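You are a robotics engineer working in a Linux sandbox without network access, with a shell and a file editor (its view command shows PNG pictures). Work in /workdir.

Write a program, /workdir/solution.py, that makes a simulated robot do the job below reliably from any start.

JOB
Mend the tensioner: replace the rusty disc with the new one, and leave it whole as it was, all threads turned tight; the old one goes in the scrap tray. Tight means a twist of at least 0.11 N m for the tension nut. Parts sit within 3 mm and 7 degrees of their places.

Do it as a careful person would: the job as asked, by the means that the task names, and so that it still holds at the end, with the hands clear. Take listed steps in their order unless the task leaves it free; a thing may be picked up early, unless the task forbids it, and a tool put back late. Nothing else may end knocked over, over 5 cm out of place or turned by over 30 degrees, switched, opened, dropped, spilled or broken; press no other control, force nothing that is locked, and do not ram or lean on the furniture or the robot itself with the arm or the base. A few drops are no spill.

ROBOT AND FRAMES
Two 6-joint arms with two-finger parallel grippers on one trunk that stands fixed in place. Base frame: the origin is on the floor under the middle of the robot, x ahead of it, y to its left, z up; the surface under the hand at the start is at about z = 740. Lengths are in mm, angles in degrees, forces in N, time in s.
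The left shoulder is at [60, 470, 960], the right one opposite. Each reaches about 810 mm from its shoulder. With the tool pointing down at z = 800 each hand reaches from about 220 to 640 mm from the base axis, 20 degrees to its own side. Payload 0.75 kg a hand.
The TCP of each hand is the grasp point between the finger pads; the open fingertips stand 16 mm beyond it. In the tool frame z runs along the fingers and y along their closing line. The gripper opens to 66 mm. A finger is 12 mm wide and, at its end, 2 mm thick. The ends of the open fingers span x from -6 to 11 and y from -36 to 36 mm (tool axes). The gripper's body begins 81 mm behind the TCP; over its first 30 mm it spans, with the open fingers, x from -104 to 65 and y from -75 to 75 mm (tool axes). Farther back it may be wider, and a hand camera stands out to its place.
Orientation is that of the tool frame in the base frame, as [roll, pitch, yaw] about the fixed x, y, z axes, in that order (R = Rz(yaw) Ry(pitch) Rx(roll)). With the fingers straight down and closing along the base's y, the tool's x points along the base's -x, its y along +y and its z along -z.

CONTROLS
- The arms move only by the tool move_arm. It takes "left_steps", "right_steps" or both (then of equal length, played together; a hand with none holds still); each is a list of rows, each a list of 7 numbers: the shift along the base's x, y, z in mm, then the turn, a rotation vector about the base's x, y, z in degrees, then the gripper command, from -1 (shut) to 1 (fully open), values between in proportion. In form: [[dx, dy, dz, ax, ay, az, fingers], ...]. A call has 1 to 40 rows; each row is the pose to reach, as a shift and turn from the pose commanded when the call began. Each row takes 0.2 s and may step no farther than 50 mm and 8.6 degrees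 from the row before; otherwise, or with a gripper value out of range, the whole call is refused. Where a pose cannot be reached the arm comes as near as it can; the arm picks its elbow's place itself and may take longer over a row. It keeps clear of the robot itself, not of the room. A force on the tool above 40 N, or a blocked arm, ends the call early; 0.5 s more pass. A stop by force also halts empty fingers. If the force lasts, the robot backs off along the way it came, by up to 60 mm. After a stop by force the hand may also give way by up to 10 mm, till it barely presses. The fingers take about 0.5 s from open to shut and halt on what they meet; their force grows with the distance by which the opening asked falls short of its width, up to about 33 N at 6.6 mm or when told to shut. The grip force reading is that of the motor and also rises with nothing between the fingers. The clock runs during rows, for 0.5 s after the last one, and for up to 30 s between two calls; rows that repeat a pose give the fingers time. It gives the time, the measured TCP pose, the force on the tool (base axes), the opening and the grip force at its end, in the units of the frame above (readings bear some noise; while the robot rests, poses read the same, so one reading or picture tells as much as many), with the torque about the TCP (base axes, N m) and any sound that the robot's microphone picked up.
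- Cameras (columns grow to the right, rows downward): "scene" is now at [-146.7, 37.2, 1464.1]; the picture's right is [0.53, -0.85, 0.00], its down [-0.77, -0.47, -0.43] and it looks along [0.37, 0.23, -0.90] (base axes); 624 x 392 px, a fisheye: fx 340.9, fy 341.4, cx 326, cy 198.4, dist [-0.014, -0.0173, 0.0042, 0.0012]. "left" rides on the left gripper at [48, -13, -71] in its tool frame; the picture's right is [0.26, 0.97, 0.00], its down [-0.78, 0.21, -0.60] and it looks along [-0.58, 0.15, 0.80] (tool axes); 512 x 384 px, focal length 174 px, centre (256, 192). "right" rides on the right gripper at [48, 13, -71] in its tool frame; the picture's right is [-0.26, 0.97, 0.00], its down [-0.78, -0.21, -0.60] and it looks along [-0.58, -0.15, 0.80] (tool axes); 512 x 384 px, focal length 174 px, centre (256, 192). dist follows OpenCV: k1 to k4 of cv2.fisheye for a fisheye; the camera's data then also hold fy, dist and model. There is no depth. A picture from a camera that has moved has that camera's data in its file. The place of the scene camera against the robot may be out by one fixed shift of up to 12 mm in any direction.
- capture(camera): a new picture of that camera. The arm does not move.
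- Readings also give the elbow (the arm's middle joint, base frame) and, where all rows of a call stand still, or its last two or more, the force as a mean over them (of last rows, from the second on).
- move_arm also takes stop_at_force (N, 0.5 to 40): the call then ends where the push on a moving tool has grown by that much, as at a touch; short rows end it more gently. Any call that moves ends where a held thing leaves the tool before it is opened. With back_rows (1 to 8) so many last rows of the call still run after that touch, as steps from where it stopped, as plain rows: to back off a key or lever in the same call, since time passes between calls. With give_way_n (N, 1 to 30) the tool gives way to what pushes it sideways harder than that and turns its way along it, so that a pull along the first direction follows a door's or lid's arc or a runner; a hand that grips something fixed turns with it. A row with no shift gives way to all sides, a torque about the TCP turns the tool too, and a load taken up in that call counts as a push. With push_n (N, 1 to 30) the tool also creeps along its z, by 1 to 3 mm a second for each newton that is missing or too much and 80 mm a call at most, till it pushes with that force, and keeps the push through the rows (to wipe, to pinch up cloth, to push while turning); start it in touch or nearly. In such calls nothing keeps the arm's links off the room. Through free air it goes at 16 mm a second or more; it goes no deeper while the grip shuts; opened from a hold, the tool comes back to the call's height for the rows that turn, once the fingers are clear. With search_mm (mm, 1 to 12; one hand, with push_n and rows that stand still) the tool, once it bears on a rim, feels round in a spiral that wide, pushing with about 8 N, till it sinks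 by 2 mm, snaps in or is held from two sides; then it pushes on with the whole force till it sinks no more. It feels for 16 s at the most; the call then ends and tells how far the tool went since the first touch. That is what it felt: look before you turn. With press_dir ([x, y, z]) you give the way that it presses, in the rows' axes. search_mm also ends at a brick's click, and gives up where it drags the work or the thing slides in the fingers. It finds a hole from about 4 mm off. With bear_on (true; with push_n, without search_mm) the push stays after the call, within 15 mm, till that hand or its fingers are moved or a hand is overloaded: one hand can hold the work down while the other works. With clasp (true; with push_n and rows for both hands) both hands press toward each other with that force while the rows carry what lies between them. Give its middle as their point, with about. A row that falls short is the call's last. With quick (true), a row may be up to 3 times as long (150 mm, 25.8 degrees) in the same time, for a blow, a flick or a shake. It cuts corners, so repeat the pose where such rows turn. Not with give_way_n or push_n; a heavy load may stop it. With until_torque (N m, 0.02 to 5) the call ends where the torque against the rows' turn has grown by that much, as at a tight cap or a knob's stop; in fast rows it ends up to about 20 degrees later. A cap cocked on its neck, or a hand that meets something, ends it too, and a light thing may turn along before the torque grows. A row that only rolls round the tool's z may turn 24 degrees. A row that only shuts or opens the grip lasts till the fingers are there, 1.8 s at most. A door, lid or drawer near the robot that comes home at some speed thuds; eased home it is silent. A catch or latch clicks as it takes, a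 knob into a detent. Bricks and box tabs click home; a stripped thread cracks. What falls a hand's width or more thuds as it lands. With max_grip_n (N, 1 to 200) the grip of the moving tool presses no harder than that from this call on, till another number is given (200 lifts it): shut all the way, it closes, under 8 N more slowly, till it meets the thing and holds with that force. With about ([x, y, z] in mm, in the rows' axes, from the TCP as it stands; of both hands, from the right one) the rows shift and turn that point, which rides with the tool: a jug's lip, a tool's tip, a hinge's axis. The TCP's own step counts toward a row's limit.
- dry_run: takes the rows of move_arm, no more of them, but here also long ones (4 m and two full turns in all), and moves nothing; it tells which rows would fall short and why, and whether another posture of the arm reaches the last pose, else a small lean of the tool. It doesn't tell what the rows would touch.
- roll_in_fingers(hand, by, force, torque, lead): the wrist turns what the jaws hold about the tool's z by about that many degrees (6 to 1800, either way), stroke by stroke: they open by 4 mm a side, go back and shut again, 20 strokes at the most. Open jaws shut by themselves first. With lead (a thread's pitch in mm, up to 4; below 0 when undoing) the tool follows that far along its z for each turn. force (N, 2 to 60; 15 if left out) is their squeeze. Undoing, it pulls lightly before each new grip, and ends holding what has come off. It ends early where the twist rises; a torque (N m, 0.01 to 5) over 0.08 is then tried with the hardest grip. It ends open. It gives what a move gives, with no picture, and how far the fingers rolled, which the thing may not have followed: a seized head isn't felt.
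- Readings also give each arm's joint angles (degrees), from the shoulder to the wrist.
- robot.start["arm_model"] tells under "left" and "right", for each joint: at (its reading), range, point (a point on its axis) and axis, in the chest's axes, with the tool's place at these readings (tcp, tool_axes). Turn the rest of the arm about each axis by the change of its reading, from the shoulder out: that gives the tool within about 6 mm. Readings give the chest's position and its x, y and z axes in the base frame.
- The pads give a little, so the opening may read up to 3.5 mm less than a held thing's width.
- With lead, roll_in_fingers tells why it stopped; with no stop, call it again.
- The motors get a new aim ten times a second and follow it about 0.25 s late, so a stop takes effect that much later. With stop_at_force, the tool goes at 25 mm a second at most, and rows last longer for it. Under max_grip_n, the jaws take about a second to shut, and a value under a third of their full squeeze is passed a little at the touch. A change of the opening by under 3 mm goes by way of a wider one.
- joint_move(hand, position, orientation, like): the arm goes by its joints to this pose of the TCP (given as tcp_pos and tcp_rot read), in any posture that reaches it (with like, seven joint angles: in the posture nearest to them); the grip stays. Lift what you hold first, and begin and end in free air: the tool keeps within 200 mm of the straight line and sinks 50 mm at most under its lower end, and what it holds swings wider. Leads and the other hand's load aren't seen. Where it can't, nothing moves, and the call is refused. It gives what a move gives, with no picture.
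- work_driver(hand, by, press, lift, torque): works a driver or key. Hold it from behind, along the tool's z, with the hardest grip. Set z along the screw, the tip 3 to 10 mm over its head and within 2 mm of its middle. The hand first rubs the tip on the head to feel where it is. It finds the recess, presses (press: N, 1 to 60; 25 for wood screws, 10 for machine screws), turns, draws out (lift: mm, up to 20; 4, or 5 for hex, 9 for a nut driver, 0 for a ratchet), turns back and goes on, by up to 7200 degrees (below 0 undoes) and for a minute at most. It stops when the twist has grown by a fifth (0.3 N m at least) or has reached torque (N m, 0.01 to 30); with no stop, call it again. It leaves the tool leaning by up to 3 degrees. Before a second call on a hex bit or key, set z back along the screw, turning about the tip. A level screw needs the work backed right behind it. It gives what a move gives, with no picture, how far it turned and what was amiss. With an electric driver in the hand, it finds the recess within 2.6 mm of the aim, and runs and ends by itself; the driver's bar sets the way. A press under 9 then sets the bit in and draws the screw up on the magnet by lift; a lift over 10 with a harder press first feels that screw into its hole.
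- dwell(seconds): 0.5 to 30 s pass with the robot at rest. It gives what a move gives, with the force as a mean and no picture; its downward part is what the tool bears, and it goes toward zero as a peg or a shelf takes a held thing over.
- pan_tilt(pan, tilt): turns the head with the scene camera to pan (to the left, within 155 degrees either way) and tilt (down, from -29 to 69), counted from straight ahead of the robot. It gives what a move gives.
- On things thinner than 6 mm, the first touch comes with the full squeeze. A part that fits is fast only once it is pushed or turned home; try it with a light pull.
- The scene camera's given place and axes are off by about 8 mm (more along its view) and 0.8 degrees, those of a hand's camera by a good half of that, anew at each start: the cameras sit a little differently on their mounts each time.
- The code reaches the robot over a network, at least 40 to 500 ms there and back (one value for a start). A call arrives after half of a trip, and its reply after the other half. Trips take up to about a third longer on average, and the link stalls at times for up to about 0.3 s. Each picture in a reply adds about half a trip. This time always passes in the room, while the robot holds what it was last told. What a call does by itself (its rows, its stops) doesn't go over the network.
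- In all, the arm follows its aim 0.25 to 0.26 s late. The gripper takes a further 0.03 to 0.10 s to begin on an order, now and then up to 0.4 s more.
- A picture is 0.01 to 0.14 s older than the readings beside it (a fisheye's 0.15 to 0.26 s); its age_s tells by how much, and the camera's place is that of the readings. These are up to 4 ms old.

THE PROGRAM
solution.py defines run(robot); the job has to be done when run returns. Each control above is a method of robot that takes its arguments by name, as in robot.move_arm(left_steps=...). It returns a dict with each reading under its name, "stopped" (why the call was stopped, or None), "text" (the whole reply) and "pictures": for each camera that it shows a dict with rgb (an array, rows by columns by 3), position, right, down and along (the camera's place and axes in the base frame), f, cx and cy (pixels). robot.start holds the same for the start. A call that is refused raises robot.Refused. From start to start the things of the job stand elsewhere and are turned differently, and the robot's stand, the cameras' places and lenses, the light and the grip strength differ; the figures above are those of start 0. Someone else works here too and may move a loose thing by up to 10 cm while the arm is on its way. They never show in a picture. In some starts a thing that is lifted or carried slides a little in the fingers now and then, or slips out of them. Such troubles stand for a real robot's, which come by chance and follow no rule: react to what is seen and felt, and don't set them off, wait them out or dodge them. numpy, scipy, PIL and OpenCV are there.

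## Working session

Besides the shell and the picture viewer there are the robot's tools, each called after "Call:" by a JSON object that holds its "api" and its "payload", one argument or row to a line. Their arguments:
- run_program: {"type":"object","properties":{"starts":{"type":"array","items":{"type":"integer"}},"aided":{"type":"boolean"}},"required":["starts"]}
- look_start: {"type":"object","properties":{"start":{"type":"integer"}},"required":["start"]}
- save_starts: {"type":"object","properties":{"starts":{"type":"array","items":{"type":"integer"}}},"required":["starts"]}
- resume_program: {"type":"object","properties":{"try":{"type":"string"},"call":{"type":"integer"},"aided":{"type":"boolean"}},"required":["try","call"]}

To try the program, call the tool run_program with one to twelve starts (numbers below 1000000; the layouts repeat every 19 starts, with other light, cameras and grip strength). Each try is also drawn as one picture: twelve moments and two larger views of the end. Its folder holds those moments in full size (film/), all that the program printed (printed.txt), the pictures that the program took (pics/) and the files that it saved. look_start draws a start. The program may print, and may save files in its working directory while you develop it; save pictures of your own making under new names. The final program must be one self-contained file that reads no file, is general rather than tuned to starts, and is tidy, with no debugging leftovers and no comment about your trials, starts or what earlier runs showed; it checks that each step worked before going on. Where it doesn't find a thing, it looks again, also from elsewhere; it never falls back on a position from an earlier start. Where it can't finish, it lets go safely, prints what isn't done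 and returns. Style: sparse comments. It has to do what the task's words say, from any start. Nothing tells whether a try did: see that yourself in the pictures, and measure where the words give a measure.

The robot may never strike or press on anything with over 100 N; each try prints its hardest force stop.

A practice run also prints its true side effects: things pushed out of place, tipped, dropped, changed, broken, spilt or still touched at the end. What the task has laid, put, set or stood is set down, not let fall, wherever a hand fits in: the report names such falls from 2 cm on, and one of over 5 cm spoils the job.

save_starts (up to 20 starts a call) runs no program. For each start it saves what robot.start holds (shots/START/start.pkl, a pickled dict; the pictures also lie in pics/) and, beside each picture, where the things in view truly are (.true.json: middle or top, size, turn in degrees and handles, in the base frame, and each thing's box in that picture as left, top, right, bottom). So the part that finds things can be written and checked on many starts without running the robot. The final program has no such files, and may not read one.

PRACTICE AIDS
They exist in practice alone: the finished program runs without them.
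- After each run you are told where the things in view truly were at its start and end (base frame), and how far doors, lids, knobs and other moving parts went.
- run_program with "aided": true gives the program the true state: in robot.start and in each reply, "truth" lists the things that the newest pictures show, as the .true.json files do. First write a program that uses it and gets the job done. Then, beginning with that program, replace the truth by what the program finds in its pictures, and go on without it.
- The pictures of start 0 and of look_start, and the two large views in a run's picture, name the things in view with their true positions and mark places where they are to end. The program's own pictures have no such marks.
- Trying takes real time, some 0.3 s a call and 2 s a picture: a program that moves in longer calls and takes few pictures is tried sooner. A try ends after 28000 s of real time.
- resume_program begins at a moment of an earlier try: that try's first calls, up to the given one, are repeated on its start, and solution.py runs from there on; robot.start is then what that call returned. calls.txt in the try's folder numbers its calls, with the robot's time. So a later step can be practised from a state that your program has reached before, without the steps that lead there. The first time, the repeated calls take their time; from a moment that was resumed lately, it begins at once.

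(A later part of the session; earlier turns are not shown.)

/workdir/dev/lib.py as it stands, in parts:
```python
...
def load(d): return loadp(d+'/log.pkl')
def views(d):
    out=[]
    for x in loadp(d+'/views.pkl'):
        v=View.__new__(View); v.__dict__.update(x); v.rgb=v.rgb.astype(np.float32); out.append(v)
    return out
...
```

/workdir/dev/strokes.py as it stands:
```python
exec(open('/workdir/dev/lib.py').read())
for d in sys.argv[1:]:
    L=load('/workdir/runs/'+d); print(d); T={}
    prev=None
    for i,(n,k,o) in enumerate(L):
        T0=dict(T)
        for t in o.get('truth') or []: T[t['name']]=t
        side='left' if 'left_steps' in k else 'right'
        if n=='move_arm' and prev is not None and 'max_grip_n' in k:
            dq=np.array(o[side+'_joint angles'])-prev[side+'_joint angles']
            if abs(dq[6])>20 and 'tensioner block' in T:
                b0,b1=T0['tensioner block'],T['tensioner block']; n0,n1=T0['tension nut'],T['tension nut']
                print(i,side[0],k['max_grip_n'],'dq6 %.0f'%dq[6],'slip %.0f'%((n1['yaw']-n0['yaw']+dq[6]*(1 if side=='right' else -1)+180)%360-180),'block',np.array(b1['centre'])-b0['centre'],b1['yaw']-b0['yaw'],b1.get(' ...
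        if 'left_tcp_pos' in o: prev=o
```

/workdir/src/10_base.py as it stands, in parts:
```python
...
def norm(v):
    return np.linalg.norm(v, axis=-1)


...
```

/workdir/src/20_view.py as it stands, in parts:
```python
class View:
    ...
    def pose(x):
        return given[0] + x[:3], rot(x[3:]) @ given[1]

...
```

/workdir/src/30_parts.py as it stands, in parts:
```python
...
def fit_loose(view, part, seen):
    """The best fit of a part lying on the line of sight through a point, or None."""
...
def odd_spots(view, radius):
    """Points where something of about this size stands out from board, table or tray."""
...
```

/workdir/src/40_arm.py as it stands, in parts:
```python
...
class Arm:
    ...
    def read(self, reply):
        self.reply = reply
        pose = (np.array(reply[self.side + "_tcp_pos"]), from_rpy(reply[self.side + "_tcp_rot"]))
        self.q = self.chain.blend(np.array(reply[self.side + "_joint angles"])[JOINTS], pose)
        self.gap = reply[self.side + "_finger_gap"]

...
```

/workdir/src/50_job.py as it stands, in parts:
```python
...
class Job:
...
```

View /workdir/pics/a.png

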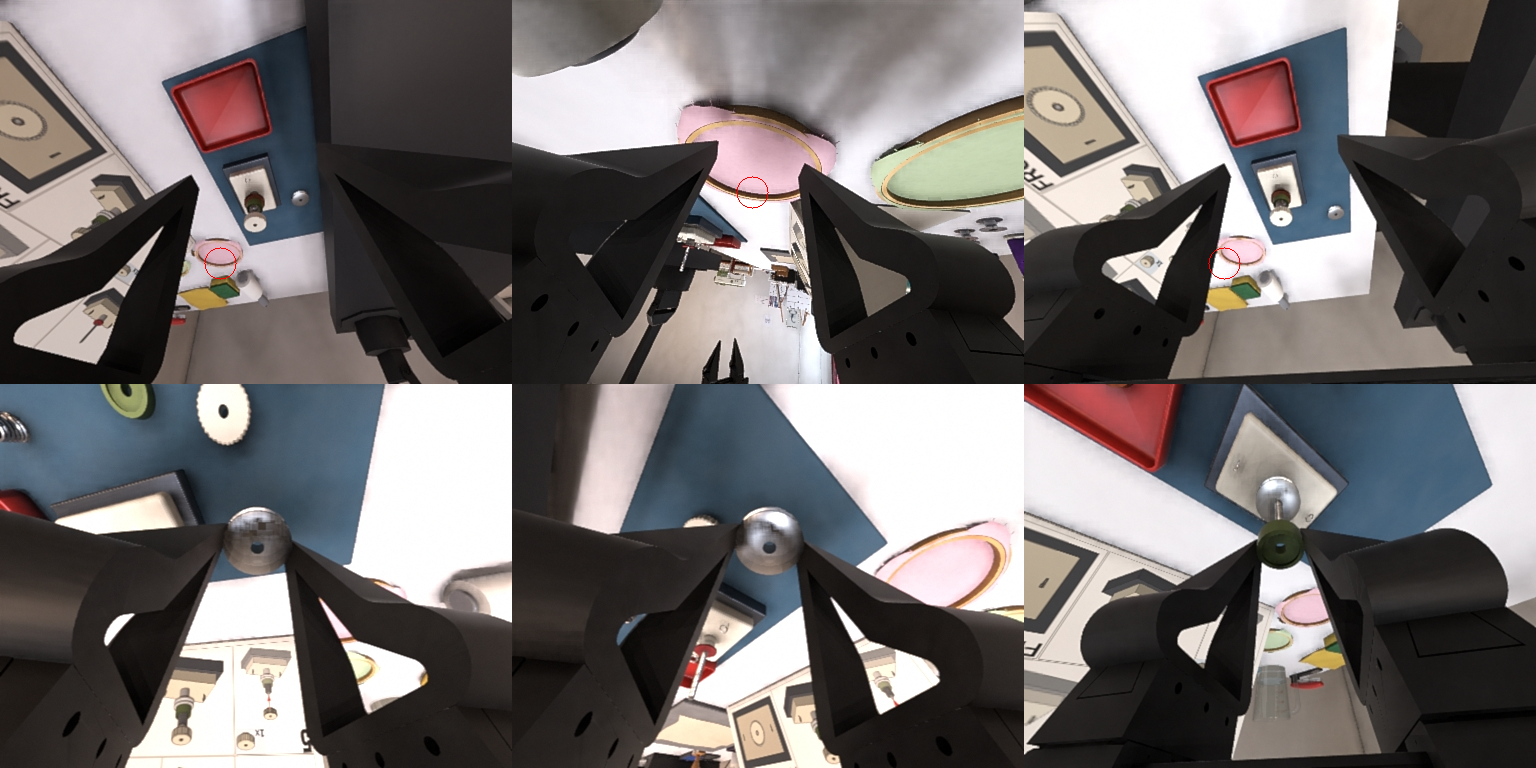

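```bash
cd /workdir && cat > /tmp/a.py <<'X'
import json,glob,numpy as np
from collections import defaultdict
D=defaultdict(list)
for s in range(19):
    T={}
    for f in glob.glob(f'shots/{s}/**/*.true.json',recursive=True):
        j=json.load(open(f))
        for t in (j if isinstance(j,list) else j.get('things',[])): T[t['name']]=t
    b=T['service board']['centre']
    for n,t in T.items():
        c=t.get('centre') or t.get('top')
        D[n].append((s,int(c[0]-b[0]-30),int(c[1]-b[1]),t.get('size')))
for n,l in D.items(): print(n,l[0][3],[x[:3] for x in l][:19])
X
python3 /tmp/a.py | cut -c1-420
cat > /tmp/b.py <<'X'
exec(open('dev/lib.py').read())
for d in sorted(glob.glob('runs/01[4-9]*')+glob.glob('runs/020*')):
    L=load(d); T={}
    for i,(n,k,o) in enumerate(L):
        for t in o.get('truth') or []:
            c=np.array(t.get('centre') or t.get('top'))
            if t['name'] in T and 'left_tcp_pos' in o:
                c0,i0=T[t['name']]
                dist=min(norm(c-o[s+'_tcp_pos']) for s in ('left','right'))
                if norm(c-c0)>12 and dist>45: print(d,i0,i,t['name'],c0,c,'dist %.0f'%dist)
            T[t['name']]=(c,i)
X
python3 /tmp/b.py
```

```text
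disc [34.0, 34.0, 10.0] [(0, -52, 184), (1, -78, 60), (2, 79, 86), (3, -45, 161), (4, -16, 158), (5, -84, 68), (6, -94, 75), (7, 80, 57), (8, 67, 195), (9, -95, 107), (10, -80, 119), (11, -80, -13), (12, -86, 117), (13, -79, 6), (14, 49, 105), (15, 73, 107), (16, 36, 129), (17, -6, 183), (18, -70, 182)]
spring cup [26.0, 26.0, 12.0] [(0, 0, 0), (1, 0, 0), (2, 0, 0), (3, 0, 0), (5, 0, 0), (6, 0, 0), (7, 0, 0), (8, 0, 0), (9, 0, 0), (10, 0, 0), (12, 0, 0), (13, 0, 0), (14, 0, 0), (15, 0, 0), (16, 0, 0), (17, 0, 0), (18, 0, 0)]
tension nut [32.0, 32.0, 16.0] [(0, 0, 0), (1, 0, 0), (2, 0, 0), (3, 0, 0), (4, 0, 0), (5, 0, 0), (6, 0, 0), (7, 0, 0), (8, 0, 0), (9, 0, 0), (10, 0, 0), (11, 0, 0), (12, 0, 0), (13, 0, 0), (14, 0, 0), (15, 0, 0), (16, 0, 0), (17, 0, 0), (18, 0, 0)]
rusty disc [34.0, 34.0, 10.0] [(0, 0, 0), (1, 0, 0), (2, 0, 0), (3, 0, 0), (5, 0, 0), (6, 0, 0), (7, 0, 0), (8, 0, 0), (9, 0, 0), (10, 0, 0), (12, 0, 0), (13, 0, 0), (14, 0, 0), (15, 0, 0), (16, 0, 0), (17, 0, 0), (18, 0, 0)]
scrap [84.0, 104.0] [(0, 0, -135), (1, 0, -135), (2, 0, -135), (3, 0, -135), (4, 0, -135), (5, 0, -135), (6, 0, -135), (7, 0, -135), (8, 0, -135), (9, 0, -135), (10, 0, -135), (11, 4, 184), (12, 0, -135), (13, 23, 160), (14, 0, -135), (15, 0, -135), (16, 0, -135), (17, 0, -135), (18, 0, -135)]
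scrap tray [90.0, 110.0, 22.0] [(0, 0, -135), (1, 0, -135), (2, 0, -135), (3, 0, -135), (4, 0, -135), (5, 0, -135), (6, 0, -135), (7, 0, -135), (8, 0, -135), (9, 0, -135), (10, 0, -135), (11, 4, 184), (12, 0, -135), (13, 23, 160), (14, 0, -135), (15, 0, -135), (16, 0, -135), (17, 0, -135), (18, 0, -135)]
tensioner block [110.0, 80.0, 93.0] [(0, 0, 0), (1, 0, 0), (2, 0, 0), (3, 0, 0), (4, 0, 0), (5, 0, 0), (6, 0, 0), (7, 0, 0), (8, 0, 0), (9, 0, 0), (10, 0, 0), (11, 0, 0), (12, 0, 0), (13, 0, 0), (14, 0, 0), (15, 0, 0), (16, 0, 0), (17, 0, 0), (18, 0, 0)]
service board [380.0, 200.0, 8.0] [(0, -30, 0), (1, -30, 0), (2, -30, 0), (3, -30, 0), (4, -30, 0), (5, -30, 0), (6, -30, 0), (7, -30, 0), (8, -30, 0), (9, -30, 0), (10, -30, 0), (11, -30, 0), (12, -30, 0), (13, -30, 0), (14, -30, 0), (15, -30, 0), (16, -30, 0), (17, -30, 0), (18, -30, 0)]
tensioner leaflet [420.0, 193.0, 265.0] [(0, 290, -75), (1, 290, -75), (2, 290, -75), (3, 290, -75), (7, 290, -75), (8, 290, -75), (10, 290, -75), (12, 290, -75), (14, 290, -75), (15, 290, -75), (16, 290, -75), (18, 290, -75)]
embroidery hoop [140.0, 132.0, 8.0] [(0, 164, 199), (1, 333, 212), (2, 164, 199), (3, 333, 212), (4, 164, 199), (6, 164, 198), (7, 164, 199), (8, 333, 212), (9, 164, 199), (10, 333, 212), (11, 164, 198), (12, 164, 199), (13, 164, 199), (14, 333, 212), (15, 164, 199), (18, 164, 199)]
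lint roller [217.0, 51.0, 51.0] [(1, 120, 420), (2, 120, 420), (3, 120, 420), (6, 120, 420), (7, 120, 420), (8, 120, 420), (9, 120, 420), (10, 120, 420), (11, 120, 420), (12, 120, 420), (13, 120, 420), (14, 120, 420), (15, 120, 420), (18, 120, 420)]
linen square None [(1, 253, -513)]
wool pressing mat [420.0, 320.0, 12.0] [(1, 250, -510)]
sponge None [(1, 210, 370), (3, 210, 370), (6, 210, 370), (7, 210, 370), (8, 210, 370), (10, 210, 370), (12, 210, 370), (13, 210, 370), (14, 210, 370), (15, 210, 370), (18, 210, 370)]
tension spring [17.0, 17.0, 18.0] [(3, 0, 0), (6, 0, 0), (7, 0, 0), (8, 0, 0), (12, 0, 0), (14, 0, 0), (16, 0, 0), (18, 0, 0)]
runs/014_start16 6 6 embroidery hoop [554. 239. 744.] [723. 253. 744.] dist 425
runs/014_start16 7 8 embroidery hoop [723. 253. 744.] [554. 239. 744.] dist 288
runs/014_start16 8 8 embroidery hoop [554. 239. 744.] [723. 253. 744.] dist 412
runs/014_start16 9 10 embroidery hoop [723. 253. 744.] [554. 239. 744.] dist 283
runs/014_start16 10 10 embroidery hoop [554. 239. 744.] [723. 253. 744.] dist 410
runs/014_start16 10 11 embroidery hoop [723. 253. 744.] [554. 239. 744.] dist 283
runs/014_start16 11 11 embroidery hoop [554. 239. 744.] [723. 253. 744.] dist 410
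runs/014_start16 12 13 embroidery hoop [723. 253. 744.] [554. 239. 744.] dist 282
runs/014_start16 13 13 embroidery hoop [554. 239. 744.] [723. 253. 744.] dist 409
runs/014_start16 13 14 embroidery hoop [723. 253. 744.] [554. 239. 744.] dist 282
runs/014_start16 14 14 embroidery hoop [554. 239. 744.] [723. 253. 744.] dist 409
runs/014_start16 14 15 embroidery hoop [723. 253. 744.] [554. 239. 744.] dist 282
runs/014_start16 15 15 embroidery hoop [554. 239. 744.] [723. 253. 744.] dist 409
runs/014_start16 15 16 embroidery hoop [723. 253. 744.] [554. 239. 744.] dist 282
runs/014_start16 16 16 embroidery hoop [554. 239. 744.] [723. 253. 744.] dist 410
runs/014_start16 16 17 embroidery hoop [723. 253. 744.] [554. 239. 744.] dist 282
runs/014_start16 17 17 embroidery hoop [554. 239. 744.] [723. 253. 744.] dist 409
runs/014_start16 17 18 embroidery hoop [723. 253. 744.] [554. 239. 744.] dist 282
runs/014_start16 18 18 embroidery hoop [554. 239. 744.] [723. 253. 744.] dist 410
runs/014_start16 18 19 embroidery hoop [723. 253. 744.] [554. 239. 744.] dist 282
runs/014_start16 19 19 embroidery hoop [554. 239. 744.] [723. 253. 744.] dist 409
runs/014_start16 19 20 embroidery hoop [723. 253. 744.] [554. 239. 744.] dist 271
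runs/014_start16 20 20 embroidery hoop [554. 239. 744.] [723. 253. 744.] dist 403
runs/014_start16 20 21 embroidery hoop [723. 253. 744.] [554. 239. 744.] dist 272
runs/014_start16 21 21 embroidery hoop [554. 239. 744.] [723. 253. 744.] dist 403
runs/014_start16 21 22 embroidery hoop [723. 253. 744.] [554. 239. 744.] dist 272
runs/014_start16 22 22 embroidery hoop [554. 239. 744.] [723. 253. 744.] dist 402
runs/014_start16 22 23 embroidery hoop [723. 253. 744.] [554. 239. 744.] dist 273
runs/014_start16 23 23 embroidery hoop [554. 239. 744.] [723. 253. 744.] dist 403
runs/014_start16 24 25 embroidery hoop [723. 253. 744.] [554. 239. 744.] dist 274
runs/014_start16 25 25 embroidery hoop [554. 239. 744.] [723. 253. 744.] dist 404
runs/014_start16 25 26 embroidery hoop [723. 253. 744.] [554. 239. 744.] dist 270
runs/014_start16 26 26 embroidery hoop [554. 239. 744.] [723. 253. 744.] dist 402
runs/014_start16 26 27 embroidery hoop [723. 253. 744.] [554. 239. 744.] dist 272
runs/014_start16 27 27 embroidery hoop [554. 239. 744.] [723. 253. 744.] dist 402
runs/014_start16 27 28 embroidery hoop [723. 253. 744.] [554. 239. 744.] dist 272
runs/014_start16 28 28 embroidery hoop [554. 239. 744.] [723. 253. 744.] dist 402
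runs/014_start16 28 29 embroidery hoop [723. 253. 744.] [554. 239. 744.] dist 272
runs/014_start16 29 29 embroidery hoop [554. 239. 744.] [723. 253. 744.] dist 402
runs/014_start16 29 30 embroidery hoop [723. 253. 744.] [554. 239. 744.] dist 270
runs/014_start16 30 30 embroidery hoop [554. 239. 744.] [723. 253. 744.] dist 401
runs/014_start16 30 31 embroidery hoop [723. 253. 744.] [554. 239. 744.] dist 271
runs/014_start16 31 31 embroidery hoop [554. 239. 744.] [723. 253. 744.] dist 401
runs/014_start16 31 32 embroidery hoop [723. 253. 744.] [554. 239. 744.] dist 271
runs/014_start16 32 32 embroidery hoop [554. 239. 744.] [723. 253. 744.] dist 402
runs/014_start16 32 33 embroidery hoop [723. 253. 744.] [554. 239. 744.] dist 273
runs/014_start16 33 33 embroidery hoop [554. 239. 744.] [723. 253. 744.] dist 403
runs/014_start16 33 34 embroidery hoop [723. 253. 744.] [554. 239. 744.] dist 275
runs/014_start16 34 34 embroidery hoop [554. 239. 744.] [723. 253. 744.] dist 405
runs/014_start16 35 36 embroidery hoop [723. 253. 744.] [554. 239. 744.] dist 277
runs/014_start16 36 36 embroidery hoop [554. 239. 744.] [723. 253. 744.] dist 406
runs/014_start16 36 37 embroidery hoop [723. 253. 744.] [554. 239. 744.] dist 273
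runs/014_start16 37 37 embroidery hoop [554. 239. 744.] [723. 253. 744.] dist 404
runs/014_start16 37 38 embroidery hoop [723. 253. 744.] [554. 239. 744.] dist 274
runs/014_start16 38 38 embroidery hoop [554. 239. 744.] [723. 253. 744.] dist 404
runs/014_start16 38 39 embroidery hoop [723. 253. 744.] [554. 239. 744.] dist 272
runs/014_start16 39 39 embroidery hoop [554. 239. 744.] [723. 253. 744.] dist 403
runs/014_start16 39 40 embroidery hoop [723. 253. 744.] [554. 239. 744.] dist 272
runs/014_start16 40 40 embroidery hoop [554. 239. 744.] [723. 253. 744.] dist 402
runs/014_start16 40 41 embroidery hoop [723. 253. 744.] [554. 239. 744.] dist 271
runs/014_start16 41 41 embroidery hoop [554. 239. 744.] [723. 253. 744.] dist 402
runs/014_start16 41 42 embroidery hoop [723. 253. 744.] [554. 239. 744.] dist 273
runs/014_start16 42 42 embroidery hoop [554. 239. 744.] [723. 253. 744.] dist 403
runs/014_start16 42 43 embroidery hoop [723. 253. 744.] [554. 239. 744.] dist 275
runs/014_start16 43 43 embroidery hoop [554. 239. 744.] [723. 253. 744.] dist 405
runs/014_start16 44 45 embroidery hoop [723. 253. 744.] [554. 239. 744.] dist 276
runs/014_start16 45 45 embroidery hoop [554. 239. 744.] [723. 253. 744.] dist 406
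runs/014_start16 45 46 embroidery hoop [723. 253. 744.] [554. 239. 744.] dist 272
runs/014_start16 46 46 embroidery hoop [554. 239. 744.] [723. 253. 744.] dist 403
runs/014_start16 46 47 embroidery hoop [723. 253. 744.] [554. 239. 744.] dist 272
runs/014_start16 47 47 embroidery hoop [554. 239. 744.] [723. 253. 744.] dist 403
runs/014_start16 47 48 embroidery hoop [723. 253. 744.] [554. 239. 744.] dist 273
runs/014_start16 48 48 embroidery hoop [554. 239. 744.] [723. 253. 744.] dist 403
runs/014_start16 48 49 embroidery hoop [723. 253. 744.] [554. 239. 744.] dist 275
runs/014_start16 49 49 embroidery hoop [554. 239. 744.] [723. 253. 744.] dist 405
runs/014_start16 50 51 embroidery hoop [723. 253. 744.] [554. 239. 744.] dist 276
runs/014_start16 51 51 embroidery hoop [554. 239. 744.] [723. 253. 744.] dist 405
runs/014_start16 51 52 embroidery hoop [723. 253. 744.] [554. 239. 744.] dist 273
runs/014_start16 52 52 embroidery hoop [554. 239. 744.] [723. 253. 744.] dist 404
runs/014_start16 52 53 embroidery hoop [723. 253. 744.] [554. 239. 744.] dist 273
runs/014_start16 53 53 embroidery hoop [554. 239. 744.] [723. 253. 744.] dist 403
runs/014_start16 53 54 embroidery hoop [723. 253. 744.] [554. 239. 744.] dist 273
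runs/014_start16 54 54 embroidery hoop [554. 239. 744.] [723. 253. 744.] dist 403
runs/014_start16 54 55 embroidery hoop [723. 253. 744.] [554. 239. 744.] dist 272
runs/014_start16 55 55 embroidery hoop [554. 239. 744.] [723. 253. 744.] dist 403
runs/014_start16 55 56 embroidery hoop [723. 253. 744.] [554. 239. 744.] dist 272
runs/014_start16 56 56 embroidery hoop [554. 239. 744.] [723. 253. 744.] dist 403
runs/014_start16 56 57 embroidery hoop [723. 253. 744.] [554. 239. 744.] dist 272
runs/014_start16 57 57 embroidery hoop [554. 239. 744.] [723. 253. 744.] dist 402
runs/014_start16 57 58 embroidery hoop [723. 253. 744.] [554. 239. 744.] dist 273
runs/014_start16 58 58 embroidery hoop [554. 239. 744.] [723. 253. 744.] dist 403
runs/014_start16 58 59 embroidery hoop [723. 253. 744.] [554. 239. 744.] dist 274
runs/014_start16 59 59 embroidery hoop [554. 239. 744.] [723. 253. 744.] dist 404
runs/014_start16 60 61 embroidery hoop [723. 253. 744.] [554. 239. 744.] dist 274
runs/014_start16 61 61 embroidery hoop [554. 239. 744.] [723. 253. 744.] dist 404
runs/014_start16 61 62 embroidery hoop [723. 253. 744.] [554. 239. 744.] dist 273
runs/014_start16 62 62 embroidery hoop [554. 239. 744.] [723. 253. 744.] dist 403
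runs/014_start16 62 63 embroidery hoop [723. 253. 744.] [554. 239. 744.] dist 273
runs/014_start16 63 63 embroidery hoop [554. 239. 744.] [723. 253. 744.] dist 403
runs/014_start16 63 64 embroidery hoop [723. 253. 744.] [554. 239. 744.] dist 273
runs/014_start16 64 64 embroidery hoop [554. 239. 744.] [723. 253. 744.] dist 403
runs/014_start16 64 65 embroidery hoop [723. 253. 744.] [554. 239. 744.] dist 273
runs/014_start16 65 65 embroidery hoop [554. 239. 744.] [723. 253. 744.] dist 404
runs/014_start16 65 66 embroidery hoop [723. 253. 744.] [554. 239. 744.] dist 276
runs/014_start16 66 66 embroidery hoop [554. 239. 744.] [723. 253. 744.] dist 405
runs/014_start16 67 68 embroidery hoop [723. 253. 744.] [554. 239. 744.] dist 278
runs/014_start16 68 68 embroidery hoop [554. 239. 744.] [723. 253. 744.] dist 407
runs/014_start16 68 69 embroidery hoop [723. 253. 744.] [554. 239. 744.] dist 272
runs/014_start16 69 69 embroidery hoop [554. 239. 744.] [723. 253. 744.] dist 402
runs/014_start16 69 70 embroidery hoop [723. 253. 744.] [554. 239. 744.] dist 273
runs/014_start16 70 70 embroidery hoop [554. 239. 744.] [723. 253. 744.] dist 403
runs/014_start16 70 71 embroidery hoop [723. 253. 744.] [554. 239. 744.] dist 274
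runs/014_start16 71 71 embroidery hoop [554. 239. 744.] [723. 253. 744.] dist 404
runs/014_start16 72 73 embroidery hoop [723. 253. 744.] [554. 239. 744.] dist 274
runs/014_start16 73 73 embroidery hoop [554. 239. 744.] [723. 253. 744.] dist 404
runs/014_start16 73 74 embroidery hoop [723. 253. 744.] [554. 239. 744.] dist 272
runs/014_start16 74 74 embroidery hoop [554. 239. 744.] [723. 253. 744.] dist 402
runs/014_start16 74 75 embroidery hoop [723. 253. 744.] [554. 239. 744.] dist 274
runs/014_start16 75 75 embroidery hoop [554. 239. 744.] [723. 253. 744.] dist 404
runs/014_start16 75 76 embroidery hoop [723. 253. 744.] [554. 239. 744.] dist 275
runs/014_start16 76 76 embroidery hoop [554. 239. 744.] [723. 253. 744.] dist 405
runs/014_start16 77 78 embroidery hoop [723. 253. 744.] [554. 239. 744.] dist 277
runs/014_start16 78 78 embroidery hoop [554. 239. 744.] [723. 253. 744.] dist 406
runs/014_start16 78 79 embroidery hoop [723. 253. 744.] [554. 239. 744.] dist 273
runs/014_start16 79 79 embroidery hoop [554. 239. 744.] [723. 253. 744.] dist 403
runs/014_start16 79 80 embroidery hoop [723. 253. 744.] [554. 239. 744.] dist 274
runs/014_start16 80 80 embroidery hoop [554. 239. 744.] [723. 253. 744.] dist 404
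runs/014_start16 80 81 embroidery hoop [723. 253. 744.] [554. 239. 744.] dist 277
runs/014_start16 81 81 embroidery hoop [554. 239. 744.] [723. 253. 744.] dist 406
runs/014_start16 82 83 embroidery hoop [723. 253. 744.] [554. 239. 744.] dist 277
runs/014_start16 83 83 embroidery hoop [554. 239. 744.] [723. 253. 744.] dist 406
runs/014_start16 83 84 embroidery hoop [723. 253. 744.] [554. 239. 744.] dist 278
runs/014_start16 84 84 embroidery hoop [554. 239. 744.] [723. 253. 744.] dist 407
runs/014_start16 85 86 embroidery hoop [723. 253. 744.] [554. 239. 744.] dist 281
runs/014_start16 86 86 embroidery hoop [554. 239. 744.] [723. 253. 744.] dist 409
runs/014_start16 87 88 embroidery hoop [723. 253. 744.] [554. 239. 744.] dist 287
runs/014_start16 88 88 embroidery hoop [554. 239. 744.] [723. 253. 744.] dist 444
runs/014_start16 89 90 embroidery hoop [723. 253. 744.] [554. 239. 744.] dist 264
runs/014_start16 90 90 embroidery hoop [554. 239. 744.] [723. 253. 744.] dist 431
runs/014_start16 91 92 embroidery hoop [723. 253. 744.] [554. 239. 744.] dist 262
runs/014_start16 92 92 embroidery hoop [554. 239. 744.] [723. 253. 744.] dist 429
runs/014_start16 93 94 embroidery hoop [723. 253. 744.] [554. 239. 744.] dist 262
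runs/014_start16 94 94 embroidery hoop [554. 239. 744.] [723. 253. 744.] dist 429
< truncated lines 159-4959 >
...04. 189. 744.] dist 274
runs/020_start9 543 543 embroidery hoop [604. 189. 744.] [773. 203. 744.] dist 405
runs/020_start9 543 544 embroidery hoop [773. 203. 744.] [604. 189. 744.] dist 274
runs/020_start9 544 544 embroidery hoop [604. 189. 744.] [773. 203. 744.] dist 406
runs/020_start9 544 545 embroidery hoop [773. 203. 744.] [604. 189. 744.] dist 274
runs/020_start9 545 545 embroidery hoop [604. 189. 744.] [773. 203. 744.] dist 405
runs/020_start9 545 546 embroidery hoop [773. 203. 744.] [604. 189. 744.] dist 274
runs/020_start9 546 546 embroidery hoop [604. 189. 744.] [773. 203. 744.] dist 405
runs/020_start9 546 547 embroidery hoop [773. 203. 744.] [604. 189. 744.] dist 274
runs/020_start9 547 547 embroidery hoop [604. 189. 744.] [773. 203. 744.] dist 405
runs/020_start9 547 548 embroidery hoop [773. 203. 744.] [604. 189. 744.] dist 274
runs/020_start9 548 548 embroidery hoop [604. 189. 744.] [773. 203. 744.] dist 405
runs/020_start9 548 549 embroidery hoop [773. 203. 744.] [604. 189. 744.] dist 274
runs/020_start9 549 549 embroidery hoop [604. 189. 744.] [773. 203. 744.] dist 405
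runs/020_start9 549 550 embroidery hoop [773. 203. 744.] [604. 189. 744.] dist 276
runs/020_start9 550 550 embroidery hoop [604. 189. 744.] [773. 203. 744.] dist 407
runs/020_start9 550 551 embroidery hoop [773. 203. 744.] [604. 189. 744.] dist 275
runs/020_start9 551 551 embroidery hoop [604. 189. 744.] [773. 203. 744.] dist 407
runs/020_start9 552 553 embroidery hoop [773. 203. 744.] [604. 189. 744.] dist 275
runs/020_start9 553 553 embroidery hoop [604. 189. 744.] [773. 203. 744.] dist 407
runs/020_start9 553 554 embroidery hoop [773. 203. 744.] [604. 189. 744.] dist 275
runs/020_start9 554 554 embroidery hoop [604. 189. 744.] [773. 203. 744.] dist 407
runs/020_start9 554 555 embroidery hoop [773. 203. 744.] [604. 189. 744.] dist 275
runs/020_start9 555 555 embroidery hoop [604. 189. 744.] [773. 203. 744.] dist 406
runs/020_start9 556 557 embroidery hoop [773. 203. 744.] [604. 189. 744.] dist 273
runs/020_start9 557 557 embroidery hoop [604. 189. 744.] [773. 203. 744.] dist 405
runs/020_start9 557 558 embroidery hoop [773. 203. 744.] [604. 189. 744.] dist 274
runs/020_start9 558 558 embroidery hoop [604. 189. 744.] [773. 203. 744.] dist 406
runs/020_start9 558 559 embroidery hoop [773. 203. 744.] [604. 189. 744.] dist 274
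runs/020_start9 559 559 embroidery hoop [604. 189. 744.] [773. 203. 744.] dist 406
runs/020_start9 559 560 embroidery hoop [773. 203. 744.] [604. 189. 744.] dist 274
runs/020_start9 560 560 embroidery hoop [604. 189. 744.] [773. 203. 744.] dist 406
runs/020_start9 560 561 embroidery hoop [773. 203. 744.] [604. 189. 744.] dist 274
runs/020_start9 561 561 embroidery hoop [604. 189. 744.] [773. 203. 744.] dist 406
runs/020_start9 561 562 embroidery hoop [773. 203. 744.] [604. 189. 744.] dist 274
runs/020_start9 562 562 embroidery hoop [604. 189. 744.] [773. 203. 744.] dist 406
runs/020_start9 562 563 embroidery hoop [773. 203. 744.] [604. 189. 744.] dist 274
runs/020_start9 563 563 embroidery hoop [604. 189. 744.] [773. 203. 744.] dist 406
runs/020_start9 563 564 embroidery hoop [773. 203. 744.] [604. 189. 744.] dist 274
runs/020_start9 564 564 embroidery hoop [604. 189. 744.] [773. 203. 744.] dist 406
runs/020_start9 564 565 embroidery hoop [773. 203. 744.] [604. 189. 744.] dist 274
runs/020_start9 565 565 embroidery hoop [604. 189. 744.] [773. 203. 744.] dist 406
runs/020_start9 565 566 embroidery hoop [773. 203. 744.] [604. 189. 744.] dist 274
runs/020_start9 566 566 embroidery hoop [604. 189. 744.] [773. 203. 744.] dist 406
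runs/020_start9 566 567 embroidery hoop [773. 203. 744.] [604. 189. 744.] dist 274
runs/020_start9 567 567 embroidery hoop [604. 189. 744.] [773. 203. 744.] dist 406
runs/020_start9 567 568 embroidery hoop [773. 203. 744.] [604. 189. 744.] dist 274
runs/020_start9 568 568 embroidery hoop [604. 189. 744.] [773. 203. 744.] dist 406
runs/020_start9 568 569 embroidery hoop [773. 203. 744.] [604. 189. 744.] dist 274
runs/020_start9 569 569 embroidery hoop [604. 189. 744.] [773. 203. 744.] dist 406
runs/020_start9 569 570 embroidery hoop [773. 203. 744.] [604. 189. 744.] dist 274
runs/020_start9 570 570 embroidery hoop [604. 189. 744.] [773. 203. 744.] dist 406
runs/020_start9 570 571 embroidery hoop [773. 203. 744.] [604. 189. 744.] dist 274
runs/020_start9 571 571 embroidery hoop [604. 189. 744.] [773. 203. 744.] dist 406
runs/020_start9 571 572 embroidery hoop [773. 203. 744.] [604. 189. 744.] dist 274
runs/020_start9 572 572 embroidery hoop [604. 189. 744.] [773. 203. 744.] dist 406
runs/020_start9 572 573 embroidery hoop [773. 203. 744.] [604. 189. 744.] dist 274
runs/020_start9 573 573 embroidery hoop [604. 189. 744.] [773. 203. 744.] dist 406
runs/020_start9 573 574 embroidery hoop [773. 203. 744.] [604. 189. 744.] dist 274
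runs/020_start9 574 574 embroidery hoop [604. 189. 744.] [773. 203. 744.] dist 406
runs/020_start9 574 575 embroidery hoop [773. 203. 744.] [604. 189. 744.] dist 274
runs/020_start9 575 575 embroidery hoop [604. 189. 744.] [773. 203. 744.] dist 406
runs/020_start9 575 576 embroidery hoop [773. 203. 744.] [604. 189. 744.] dist 274
runs/020_start9 576 576 embroidery hoop [604. 189. 744.] [773. 203. 744.] dist 406
runs/020_start9 576 577 embroidery hoop [773. 203. 744.] [604. 189. 744.] dist 274
runs/020_start9 577 577 embroidery hoop [604. 189. 744.] [773. 203. 744.] dist 406
runs/020_start9 577 578 embroidery hoop [773. 203. 744.] [604. 189. 744.] dist 274
runs/020_start9 578 578 embroidery hoop [604. 189. 744.] [773. 203. 744.] dist 406
runs/020_start9 578 579 embroidery hoop [773. 203. 744.] [604. 189. 744.] dist 274
runs/020_start9 579 579 embroidery hoop [604. 189. 744.] [773. 203. 744.] dist 406
runs/020_start9 579 580 embroidery hoop [773. 203. 744.] [604. 189. 744.] dist 275
runs/020_start9 580 580 embroidery hoop [604. 189. 744.] [773. 203. 744.] dist 406
runs/020_start9 580 581 embroidery hoop [773. 203. 744.] [604. 189. 744.] dist 275
runs/020_start9 581 581 embroidery hoop [604. 189. 744.] [773. 203. 744.] dist 406
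runs/020_start9 581 582 embroidery hoop [773. 203. 744.] [604. 189. 744.] dist 275
runs/020_start9 582 582 embroidery hoop [604. 189. 744.] [773. 203. 744.] dist 406
runs/020_start9 582 583 embroidery hoop [773. 203. 744.] [604. 189. 744.] dist 275
runs/020_start9 583 583 embroidery hoop [604. 189. 744.] [773. 203. 744.] dist 406
runs/020_start9 583 584 embroidery hoop [773. 203. 744.] [604. 189. 744.] dist 275
runs/020_start9 584 584 embroidery hoop [604. 189. 744.] [773. 203. 744.] dist 406
runs/020_start9 584 585 embroidery hoop [773. 203. 744.] [604. 189. 744.] dist 275
runs/020_start9 585 585 embroidery hoop [604. 189. 744.] [773. 203. 744.] dist 406
runs/020_start9 585 586 embroidery hoop [773. 203. 744.] [604. 189. 744.] dist 275
runs/020_start9 586 586 embroidery hoop [604. 189. 744.] [773. 203. 744.] dist 406
runs/020_start9 586 587 embroidery hoop [773. 203. 744.] [604. 189. 744.] dist 275
runs/020_start9 587 587 embroidery hoop [604. 189. 744.] [773. 203. 744.] dist 406
runs/020_start9 587 588 embroidery hoop [773. 203. 744.] [604. 189. 744.] dist 275
runs/020_start9 588 588 embroidery hoop [604. 189. 744.] [773. 203. 744.] dist 406
runs/020_start9 588 589 embroidery hoop [773. 203. 744.] [604. 189. 744.] dist 275
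runs/020_start9 589 589 embroidery hoop [604. 189. 744.] [773. 203. 744.] dist 406
runs/020_start9 589 590 embroidery hoop [773. 203. 744.] [604. 189. 744.] dist 275
runs/020_start9 590 590 embroidery hoop [604. 189. 744.] [773. 203. 744.] dist 407
runs/020_start9 590 591 embroidery hoop [773. 203. 744.] [604. 189. 744.] dist 275
runs/020_start9 591 591 embroidery hoop [604. 189. 744.] [773. 203. 744.] dist 407
runs/020_start9 591 592 embroidery hoop [773. 203. 744.] [604. 189. 744.] dist 275
runs/020_start9 592 592 embroidery hoop [604. 189. 744.] [773. 203. 744.] dist 407
runs/020_start9 592 593 embroidery hoop [773. 203. 744.] [604. 189. 744.] dist 275
runs/020_start9 593 593 embroidery hoop [604. 189. 744.] [773. 203. 744.] dist 407
runs/020_start9 593 594 embroidery hoop [773. 203. 744.] [604. 189. 744.] dist 275
runs/020_start9 594 594 embroidery hoop [604. 189. 744.] [773. 203. 744.] dist 407
runs/020_start9 594 595 embroidery hoop [773. 203. 744.] [604. 189. 744.] dist 275
runs/020_start9 595 595 embroidery hoop [604. 189. 744.] [773. 203. 744.] dist 407
runs/020_start9 595 596 embroidery hoop [773. 203. 744.] [604. 189. 744.] dist 275
runs/020_start9 596 596 embroidery hoop [604. 189. 744.] [773. 203. 744.] dist 407
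runs/020_start9 596 597 embroidery hoop [773. 203. 744.] [604. 189. 744.] dist 275
runs/020_start9 597 597 embroidery hoop [604. 189. 744.] [773. 203. 744.] dist 407
runs/020_start9 597 598 embroidery hoop [773. 203. 744.] [604. 189. 744.] dist 275
runs/020_start9 598 598 embroidery hoop [604. 189. 744.] [773. 203. 744.] dist 407
runs/020_start9 598 599 embroidery hoop [773. 203. 744.] [604. 189. 744.] dist 275
runs/020_start9 599 599 embroidery hoop [604. 189. 744.] [773. 203. 744.] dist 407
runs/020_start9 599 600 embroidery hoop [773. 203. 744.] [604. 189. 744.] dist 275
runs/020_start9 600 600 embroidery hoop [604. 189. 744.] [773. 203. 744.] dist 407
runs/020_start9 600 601 embroidery hoop [773. 203. 744.] [604. 189. 744.] dist 275
runs/020_start9 601 601 embroidery hoop [604. 189. 744.] [773. 203. 744.] dist 406
runs/020_start9 601 602 embroidery hoop [773. 203. 744.] [604. 189. 744.] dist 275
runs/020_start9 602 602 embroidery hoop [604. 189. 744.] [773. 203. 744.] dist 406
runs/020_start9 602 603 embroidery hoop [773. 203. 744.] [604. 189. 744.] dist 275
runs/020_start9 603 603 embroidery hoop [604. 189. 744.] [773. 203. 744.] dist 406
runs/020_start9 603 604 embroidery hoop [773. 203. 744.] [604. 189. 744.] dist 275
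runs/020_start9 604 604 embroidery hoop [604. 189. 744.] [773. 203. 744.] dist 407
runs/020_start9 604 605 embroidery hoop [773. 203. 744.] [604. 189. 744.] dist 276
runs/020_start9 605 605 embroidery hoop [604. 189. 744.] [773. 203. 744.] dist 408
runs/020_start9 605 606 embroidery hoop [773. 203. 744.] [604. 189. 744.] dist 276
runs/020_start9 606 606 embroidery hoop [604. 189. 744.] [773. 203. 744.] dist 408
runs/020_start9 606 607 embroidery hoop [773. 203. 744.] [604. 189. 744.] dist 276
runs/020_start9 607 607 embroidery hoop [604. 189. 744.] [773. 203. 744.] dist 408
runs/020_start9 607 608 embroidery hoop [773. 203. 744.] [604. 189. 744.] dist 275
runs/020_start9 608 608 embroidery hoop [604. 189. 744.] [773. 203. 744.] dist 407
runs/020_start9 608 609 embroidery hoop [773. 203. 744.] [604. 189. 744.] dist 275
runs/020_start9 609 609 embroidery hoop [604. 189. 744.] [773. 203. 744.] dist 408
runs/020_start9 609 610 embroidery hoop [773. 203. 744.] [604. 189. 744.] dist 275
runs/020_start9 610 610 embroidery hoop [604. 189. 744.] [773. 203. 744.] dist 408
runs/020_start9 610 611 embroidery hoop [773. 203. 744.] [604. 189. 744.] dist 275
runs/020_start9 611 611 embroidery hoop [604. 189. 744.] [773. 203. 744.] dist 408
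runs/020_start9 611 612 embroidery hoop [773. 203. 744.] [604. 189. 744.] dist 275
runs/020_start9 612 612 embroidery hoop [604. 189. 744.] [773. 203. 744.] dist 408
runs/020_start9 612 613 embroidery hoop [773. 203. 744.] [604. 189. 744.] dist 275
runs/020_start9 613 613 embroidery hoop [604. 189. 744.] [773. 203. 744.] dist 407
runs/020_start9 613 614 embroidery hoop [773. 203. 744.] [604. 189. 744.] dist 275
runs/020_start9 614 614 embroidery hoop [604. 189. 744.] [773. 203. 744.] dist 407
runs/020_start9 614 615 embroidery hoop [773. 203. 744.] [604. 189. 744.] dist 275
runs/020_start9 615 615 embroidery hoop [604. 189. 744.] [773. 203. 744.] dist 407
runs/020_start9 615 616 embroidery hoop [773. 203. 744.] [604. 189. 744.] dist 275
runs/020_start9 616 616 embroidery hoop [604. 189. 744.] [773. 203. 744.] dist 407
runs/020_start9 616 617 embroidery hoop [773. 203. 744.] [604. 189. 744.] dist 275
runs/020_start9 617 617 embroidery hoop [604. 189. 744.] [773. 203. 744.] dist 407
runs/020_start9 617 618 embroidery hoop [773. 203. 744.] [604. 189. 744.] dist 275
runs/020_start9 618 618 embroidery hoop [604. 189. 744.] [773. 203. 744.] dist 407
runs/020_start9 618 619 embroidery hoop [773. 203. 744.] [604. 189. 744.] dist 275
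runs/020_start9 619 619 embroidery hoop [604. 189. 744.] [773. 203. 744.] dist 407
runs/020_start9 619 620 embroidery hoop [773. 203. 744.] [604. 189. 744.] dist 275
runs/020_start9 620 620 embroidery hoop [604. 189. 744.] [773. 203. 744.] dist 407
runs/020_start9 620 621 embroidery hoop [773. 203. 744.] [604. 189. 744.] dist 275
runs/020_start9 621 621 embroidery hoop [604. 189. 744.] [773. 203. 744.] dist 407
runs/020_start9 621 622 embroidery hoop [773. 203. 744.] [604. 189. 744.] dist 275
runs/020_start9 622 622 embroidery hoop [604. 189. 744.] [773. 203. 744.] dist 408
runs/020_start9 622 623 embroidery hoop [773. 203. 744.] [604. 189. 744.] dist 275
runs/020_start9 623 623 embroidery hoop [604. 189. 744.] [773. 203. 744.] dist 408
runs/020_start9 623 624 embroidery hoop [773. 203. 744.] [604. 189. 744.] dist 275
runs/020_start9 624 624 embroidery hoop [604. 189. 744.] [773. 203. 744.] dist 407
runs/020_start9 624 625 embroidery hoop [773. 203. 744.] [604. 189. 744.] dist 274
runs/020_start9 625 625 embroidery hoop [604. 189. 744.] [773. 203. 744.] dist 407
runs/020_start9 625 626 embroidery hoop [773. 203. 744.] [604. 189. 744.] dist 274
runs/020_start9 626 626 embroidery hoop [604. 189. 744.] [773. 203. 744.] dist 406
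runs/020_start9 626 627 embroidery hoop [773. 203. 744.] [604. 189. 744.] dist 273
runs/020_start9 627 627 embroidery hoop [604. 189. 744.] [773. 203. 744.] dist 403
runs/020_start9 628 629 embroidery hoop [773. 203. 744.] [604. 189. 744.] dist 273
runs/020_start9 629 629 embroidery hoop [604. 189. 744.] [773. 203. 744.] dist 403
runs/020_start9 629 630 embroidery hoop [773. 203. 744.] [604. 189. 744.] dist 272
runs/020_start9 630 630 embroidery hoop [604. 189. 744.] [773. 203. 744.] dist 402
runs/020_start9 630 631 embroidery hoop [773. 203. 744.] [604. 189. 744.] dist 272
runs/020_start9 631 631 embroidery hoop [604. 189. 744.] [773. 203. 744.] dist 403
runs/020_start9 631 632 embroidery hoop [773. 203. 744.] [604. 189. 744.] dist 276
runs/020_start9 632 632 embroidery hoop [604. 189. 744.] [773. 203. 744.] dist 412
runs/020_start9 633 634 embroidery hoop [773. 203. 744.] [604. 189. 744.] dist 275
runs/020_start9 634 634 embroidery hoop [604. 189. 744.] [773. 203. 744.] dist 412
runs/020_start9 634 635 embroidery hoop [773. 203. 744.] [604. 189. 744.] dist 275
runs/020_start9 635 635 embroidery hoop [604. 189. 744.] [773. 203. 744.] dist 411
runs/020_start9 635 636 embroidery hoop [773. 203. 744.] [604. 189. 744.] dist 320
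runs/020_start9 636 636 embroidery hoop [604. 189. 744.] [773. 203. 744.] dist 444
runs/020_start9 636 637 embroidery hoop [773. 203. 744.] [604. 189. 744.] dist 447
```

```bash
cd /workdir && cat > dev/moved.py <<'X'
exec(open('/workdir/dev/lib.py').read())
names=('disc','rusty disc','spring cup','tension spring','tension nut','scrap tray','tensioner block')
for d in sorted(sum((glob.glob('/workdir/runs/'+a+'*') for a in sys.argv[1:]),[])):
    L=load(d); T={}; cnt=0
    for i,(n,k,o) in enumerate(L):
        for t in o.get('truth') or []:
            if t['name'] not in names: continue
            c=np.array(t['centre'])
            if t['name'] in T and 'left_tcp_pos' in o:
                c0,i0=T[t['name']]
                dist=min(norm(c-o[s+'_tcp_pos']) for s in ('left','right'))
                if norm(c-c0)>12 and dist>45 and cnt<3: cnt+=1; print(d[14:],i0,i,t['name'],c0,c,'dist %.0f'%dist)
            T[t['name']]=(c,i)
X
python3 dev/moved.py 014 019 020 | head -20
```

```text
019_start16 368 369 disc [386.  41. 803.] [399.  31. 803.] dist 58
019_start16 368 369 spring cup [386.  41. 814.] [399.  31. 814.] dist 49
019_start16 368 369 tensioner block [386.  41. 795.] [399.  32. 795.] dist 65
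019_start4 14 15 spring cup [440.  40. 814.] [449.  19. 814.] dist 50
019_start4 14 15 rusty disc [440.  40. 803.] [449.  19. 803.] dist 60
019_start4 14 15 tensioner block [440.  40. 795.] [449.  19. 795.] dist 68
020_start0 165 166 disc [351. 139. 823.] [351. 139. 753.] dist 82
020_start13 153 154 disc [361. -54. 753.] [340. -25. 753.] dist 54
020_start9 150 151 disc [345.  97. 753.] [400.  89. 753.] dist 159
```

```bash
cd /workdir && nproc && free -g | head -2 && cat >> dev/lib.py <<'X'
class _R:
    start=pickle.load(open('/workdir/shots/0/start.pkl','rb'))
def mkjob(): return Job(_R)
TN={'new disc':'disc'}
def truth(v,part):
    t=v.truth.get(TN.get(part.name,part.name)); return t
X
cat > dev/cands.py <<'X'
import os; os.environ['OMP_NUM_THREADS']='1'; os.environ['OPENBLAS_NUM_THREADS']='1'
exec(open('/workdir/dev/lib.py').read())
cv2.setNumThreads(1)
from multiprocessing import Pool
job=mkjob()
VS=[]
for d in sorted(sum((glob.glob('/workdir/runs/'+a+'*') for a in sys.argv[1:]),[])):
    last=None
    for v in views(d):
        if last is None or norm(v.pose[0]-last)>40:
            if norm(v.tool[0][:2]-v.block[:2])<10 and v.n%5: continue
            v.d=d[14:]; VS.append(v); last=v.pose[0]
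def f(i):
    v=VS[i]; out=[]
    for pi,p in enumerate(job.parts):
        for s in odd_spots(v,p.radius):
            fit=fit_loose(v,p,s)
            if fit: out.append((i,pi,fit))
    return out
if __name__=='__main__':
    print(len(VS))
    with Pool() as P: R=sum(P.map(f,range(len(VS)),1),[])
    pickle.dump(([dict(v.__dict__,rgb=v.rgb.astype(np.uint8)) for v in VS],R),open('/tmp/cands.pkl','wb')); print(len(R))
X
time python3 dev/cands.py 019 020
```

```text
2
               total        used        free      shared  buff/cache   available
Mem:               3           0           3           0           0           3
199
1594
real	9m19.738s
user	18m10.529s
sys	0m1.320s
```

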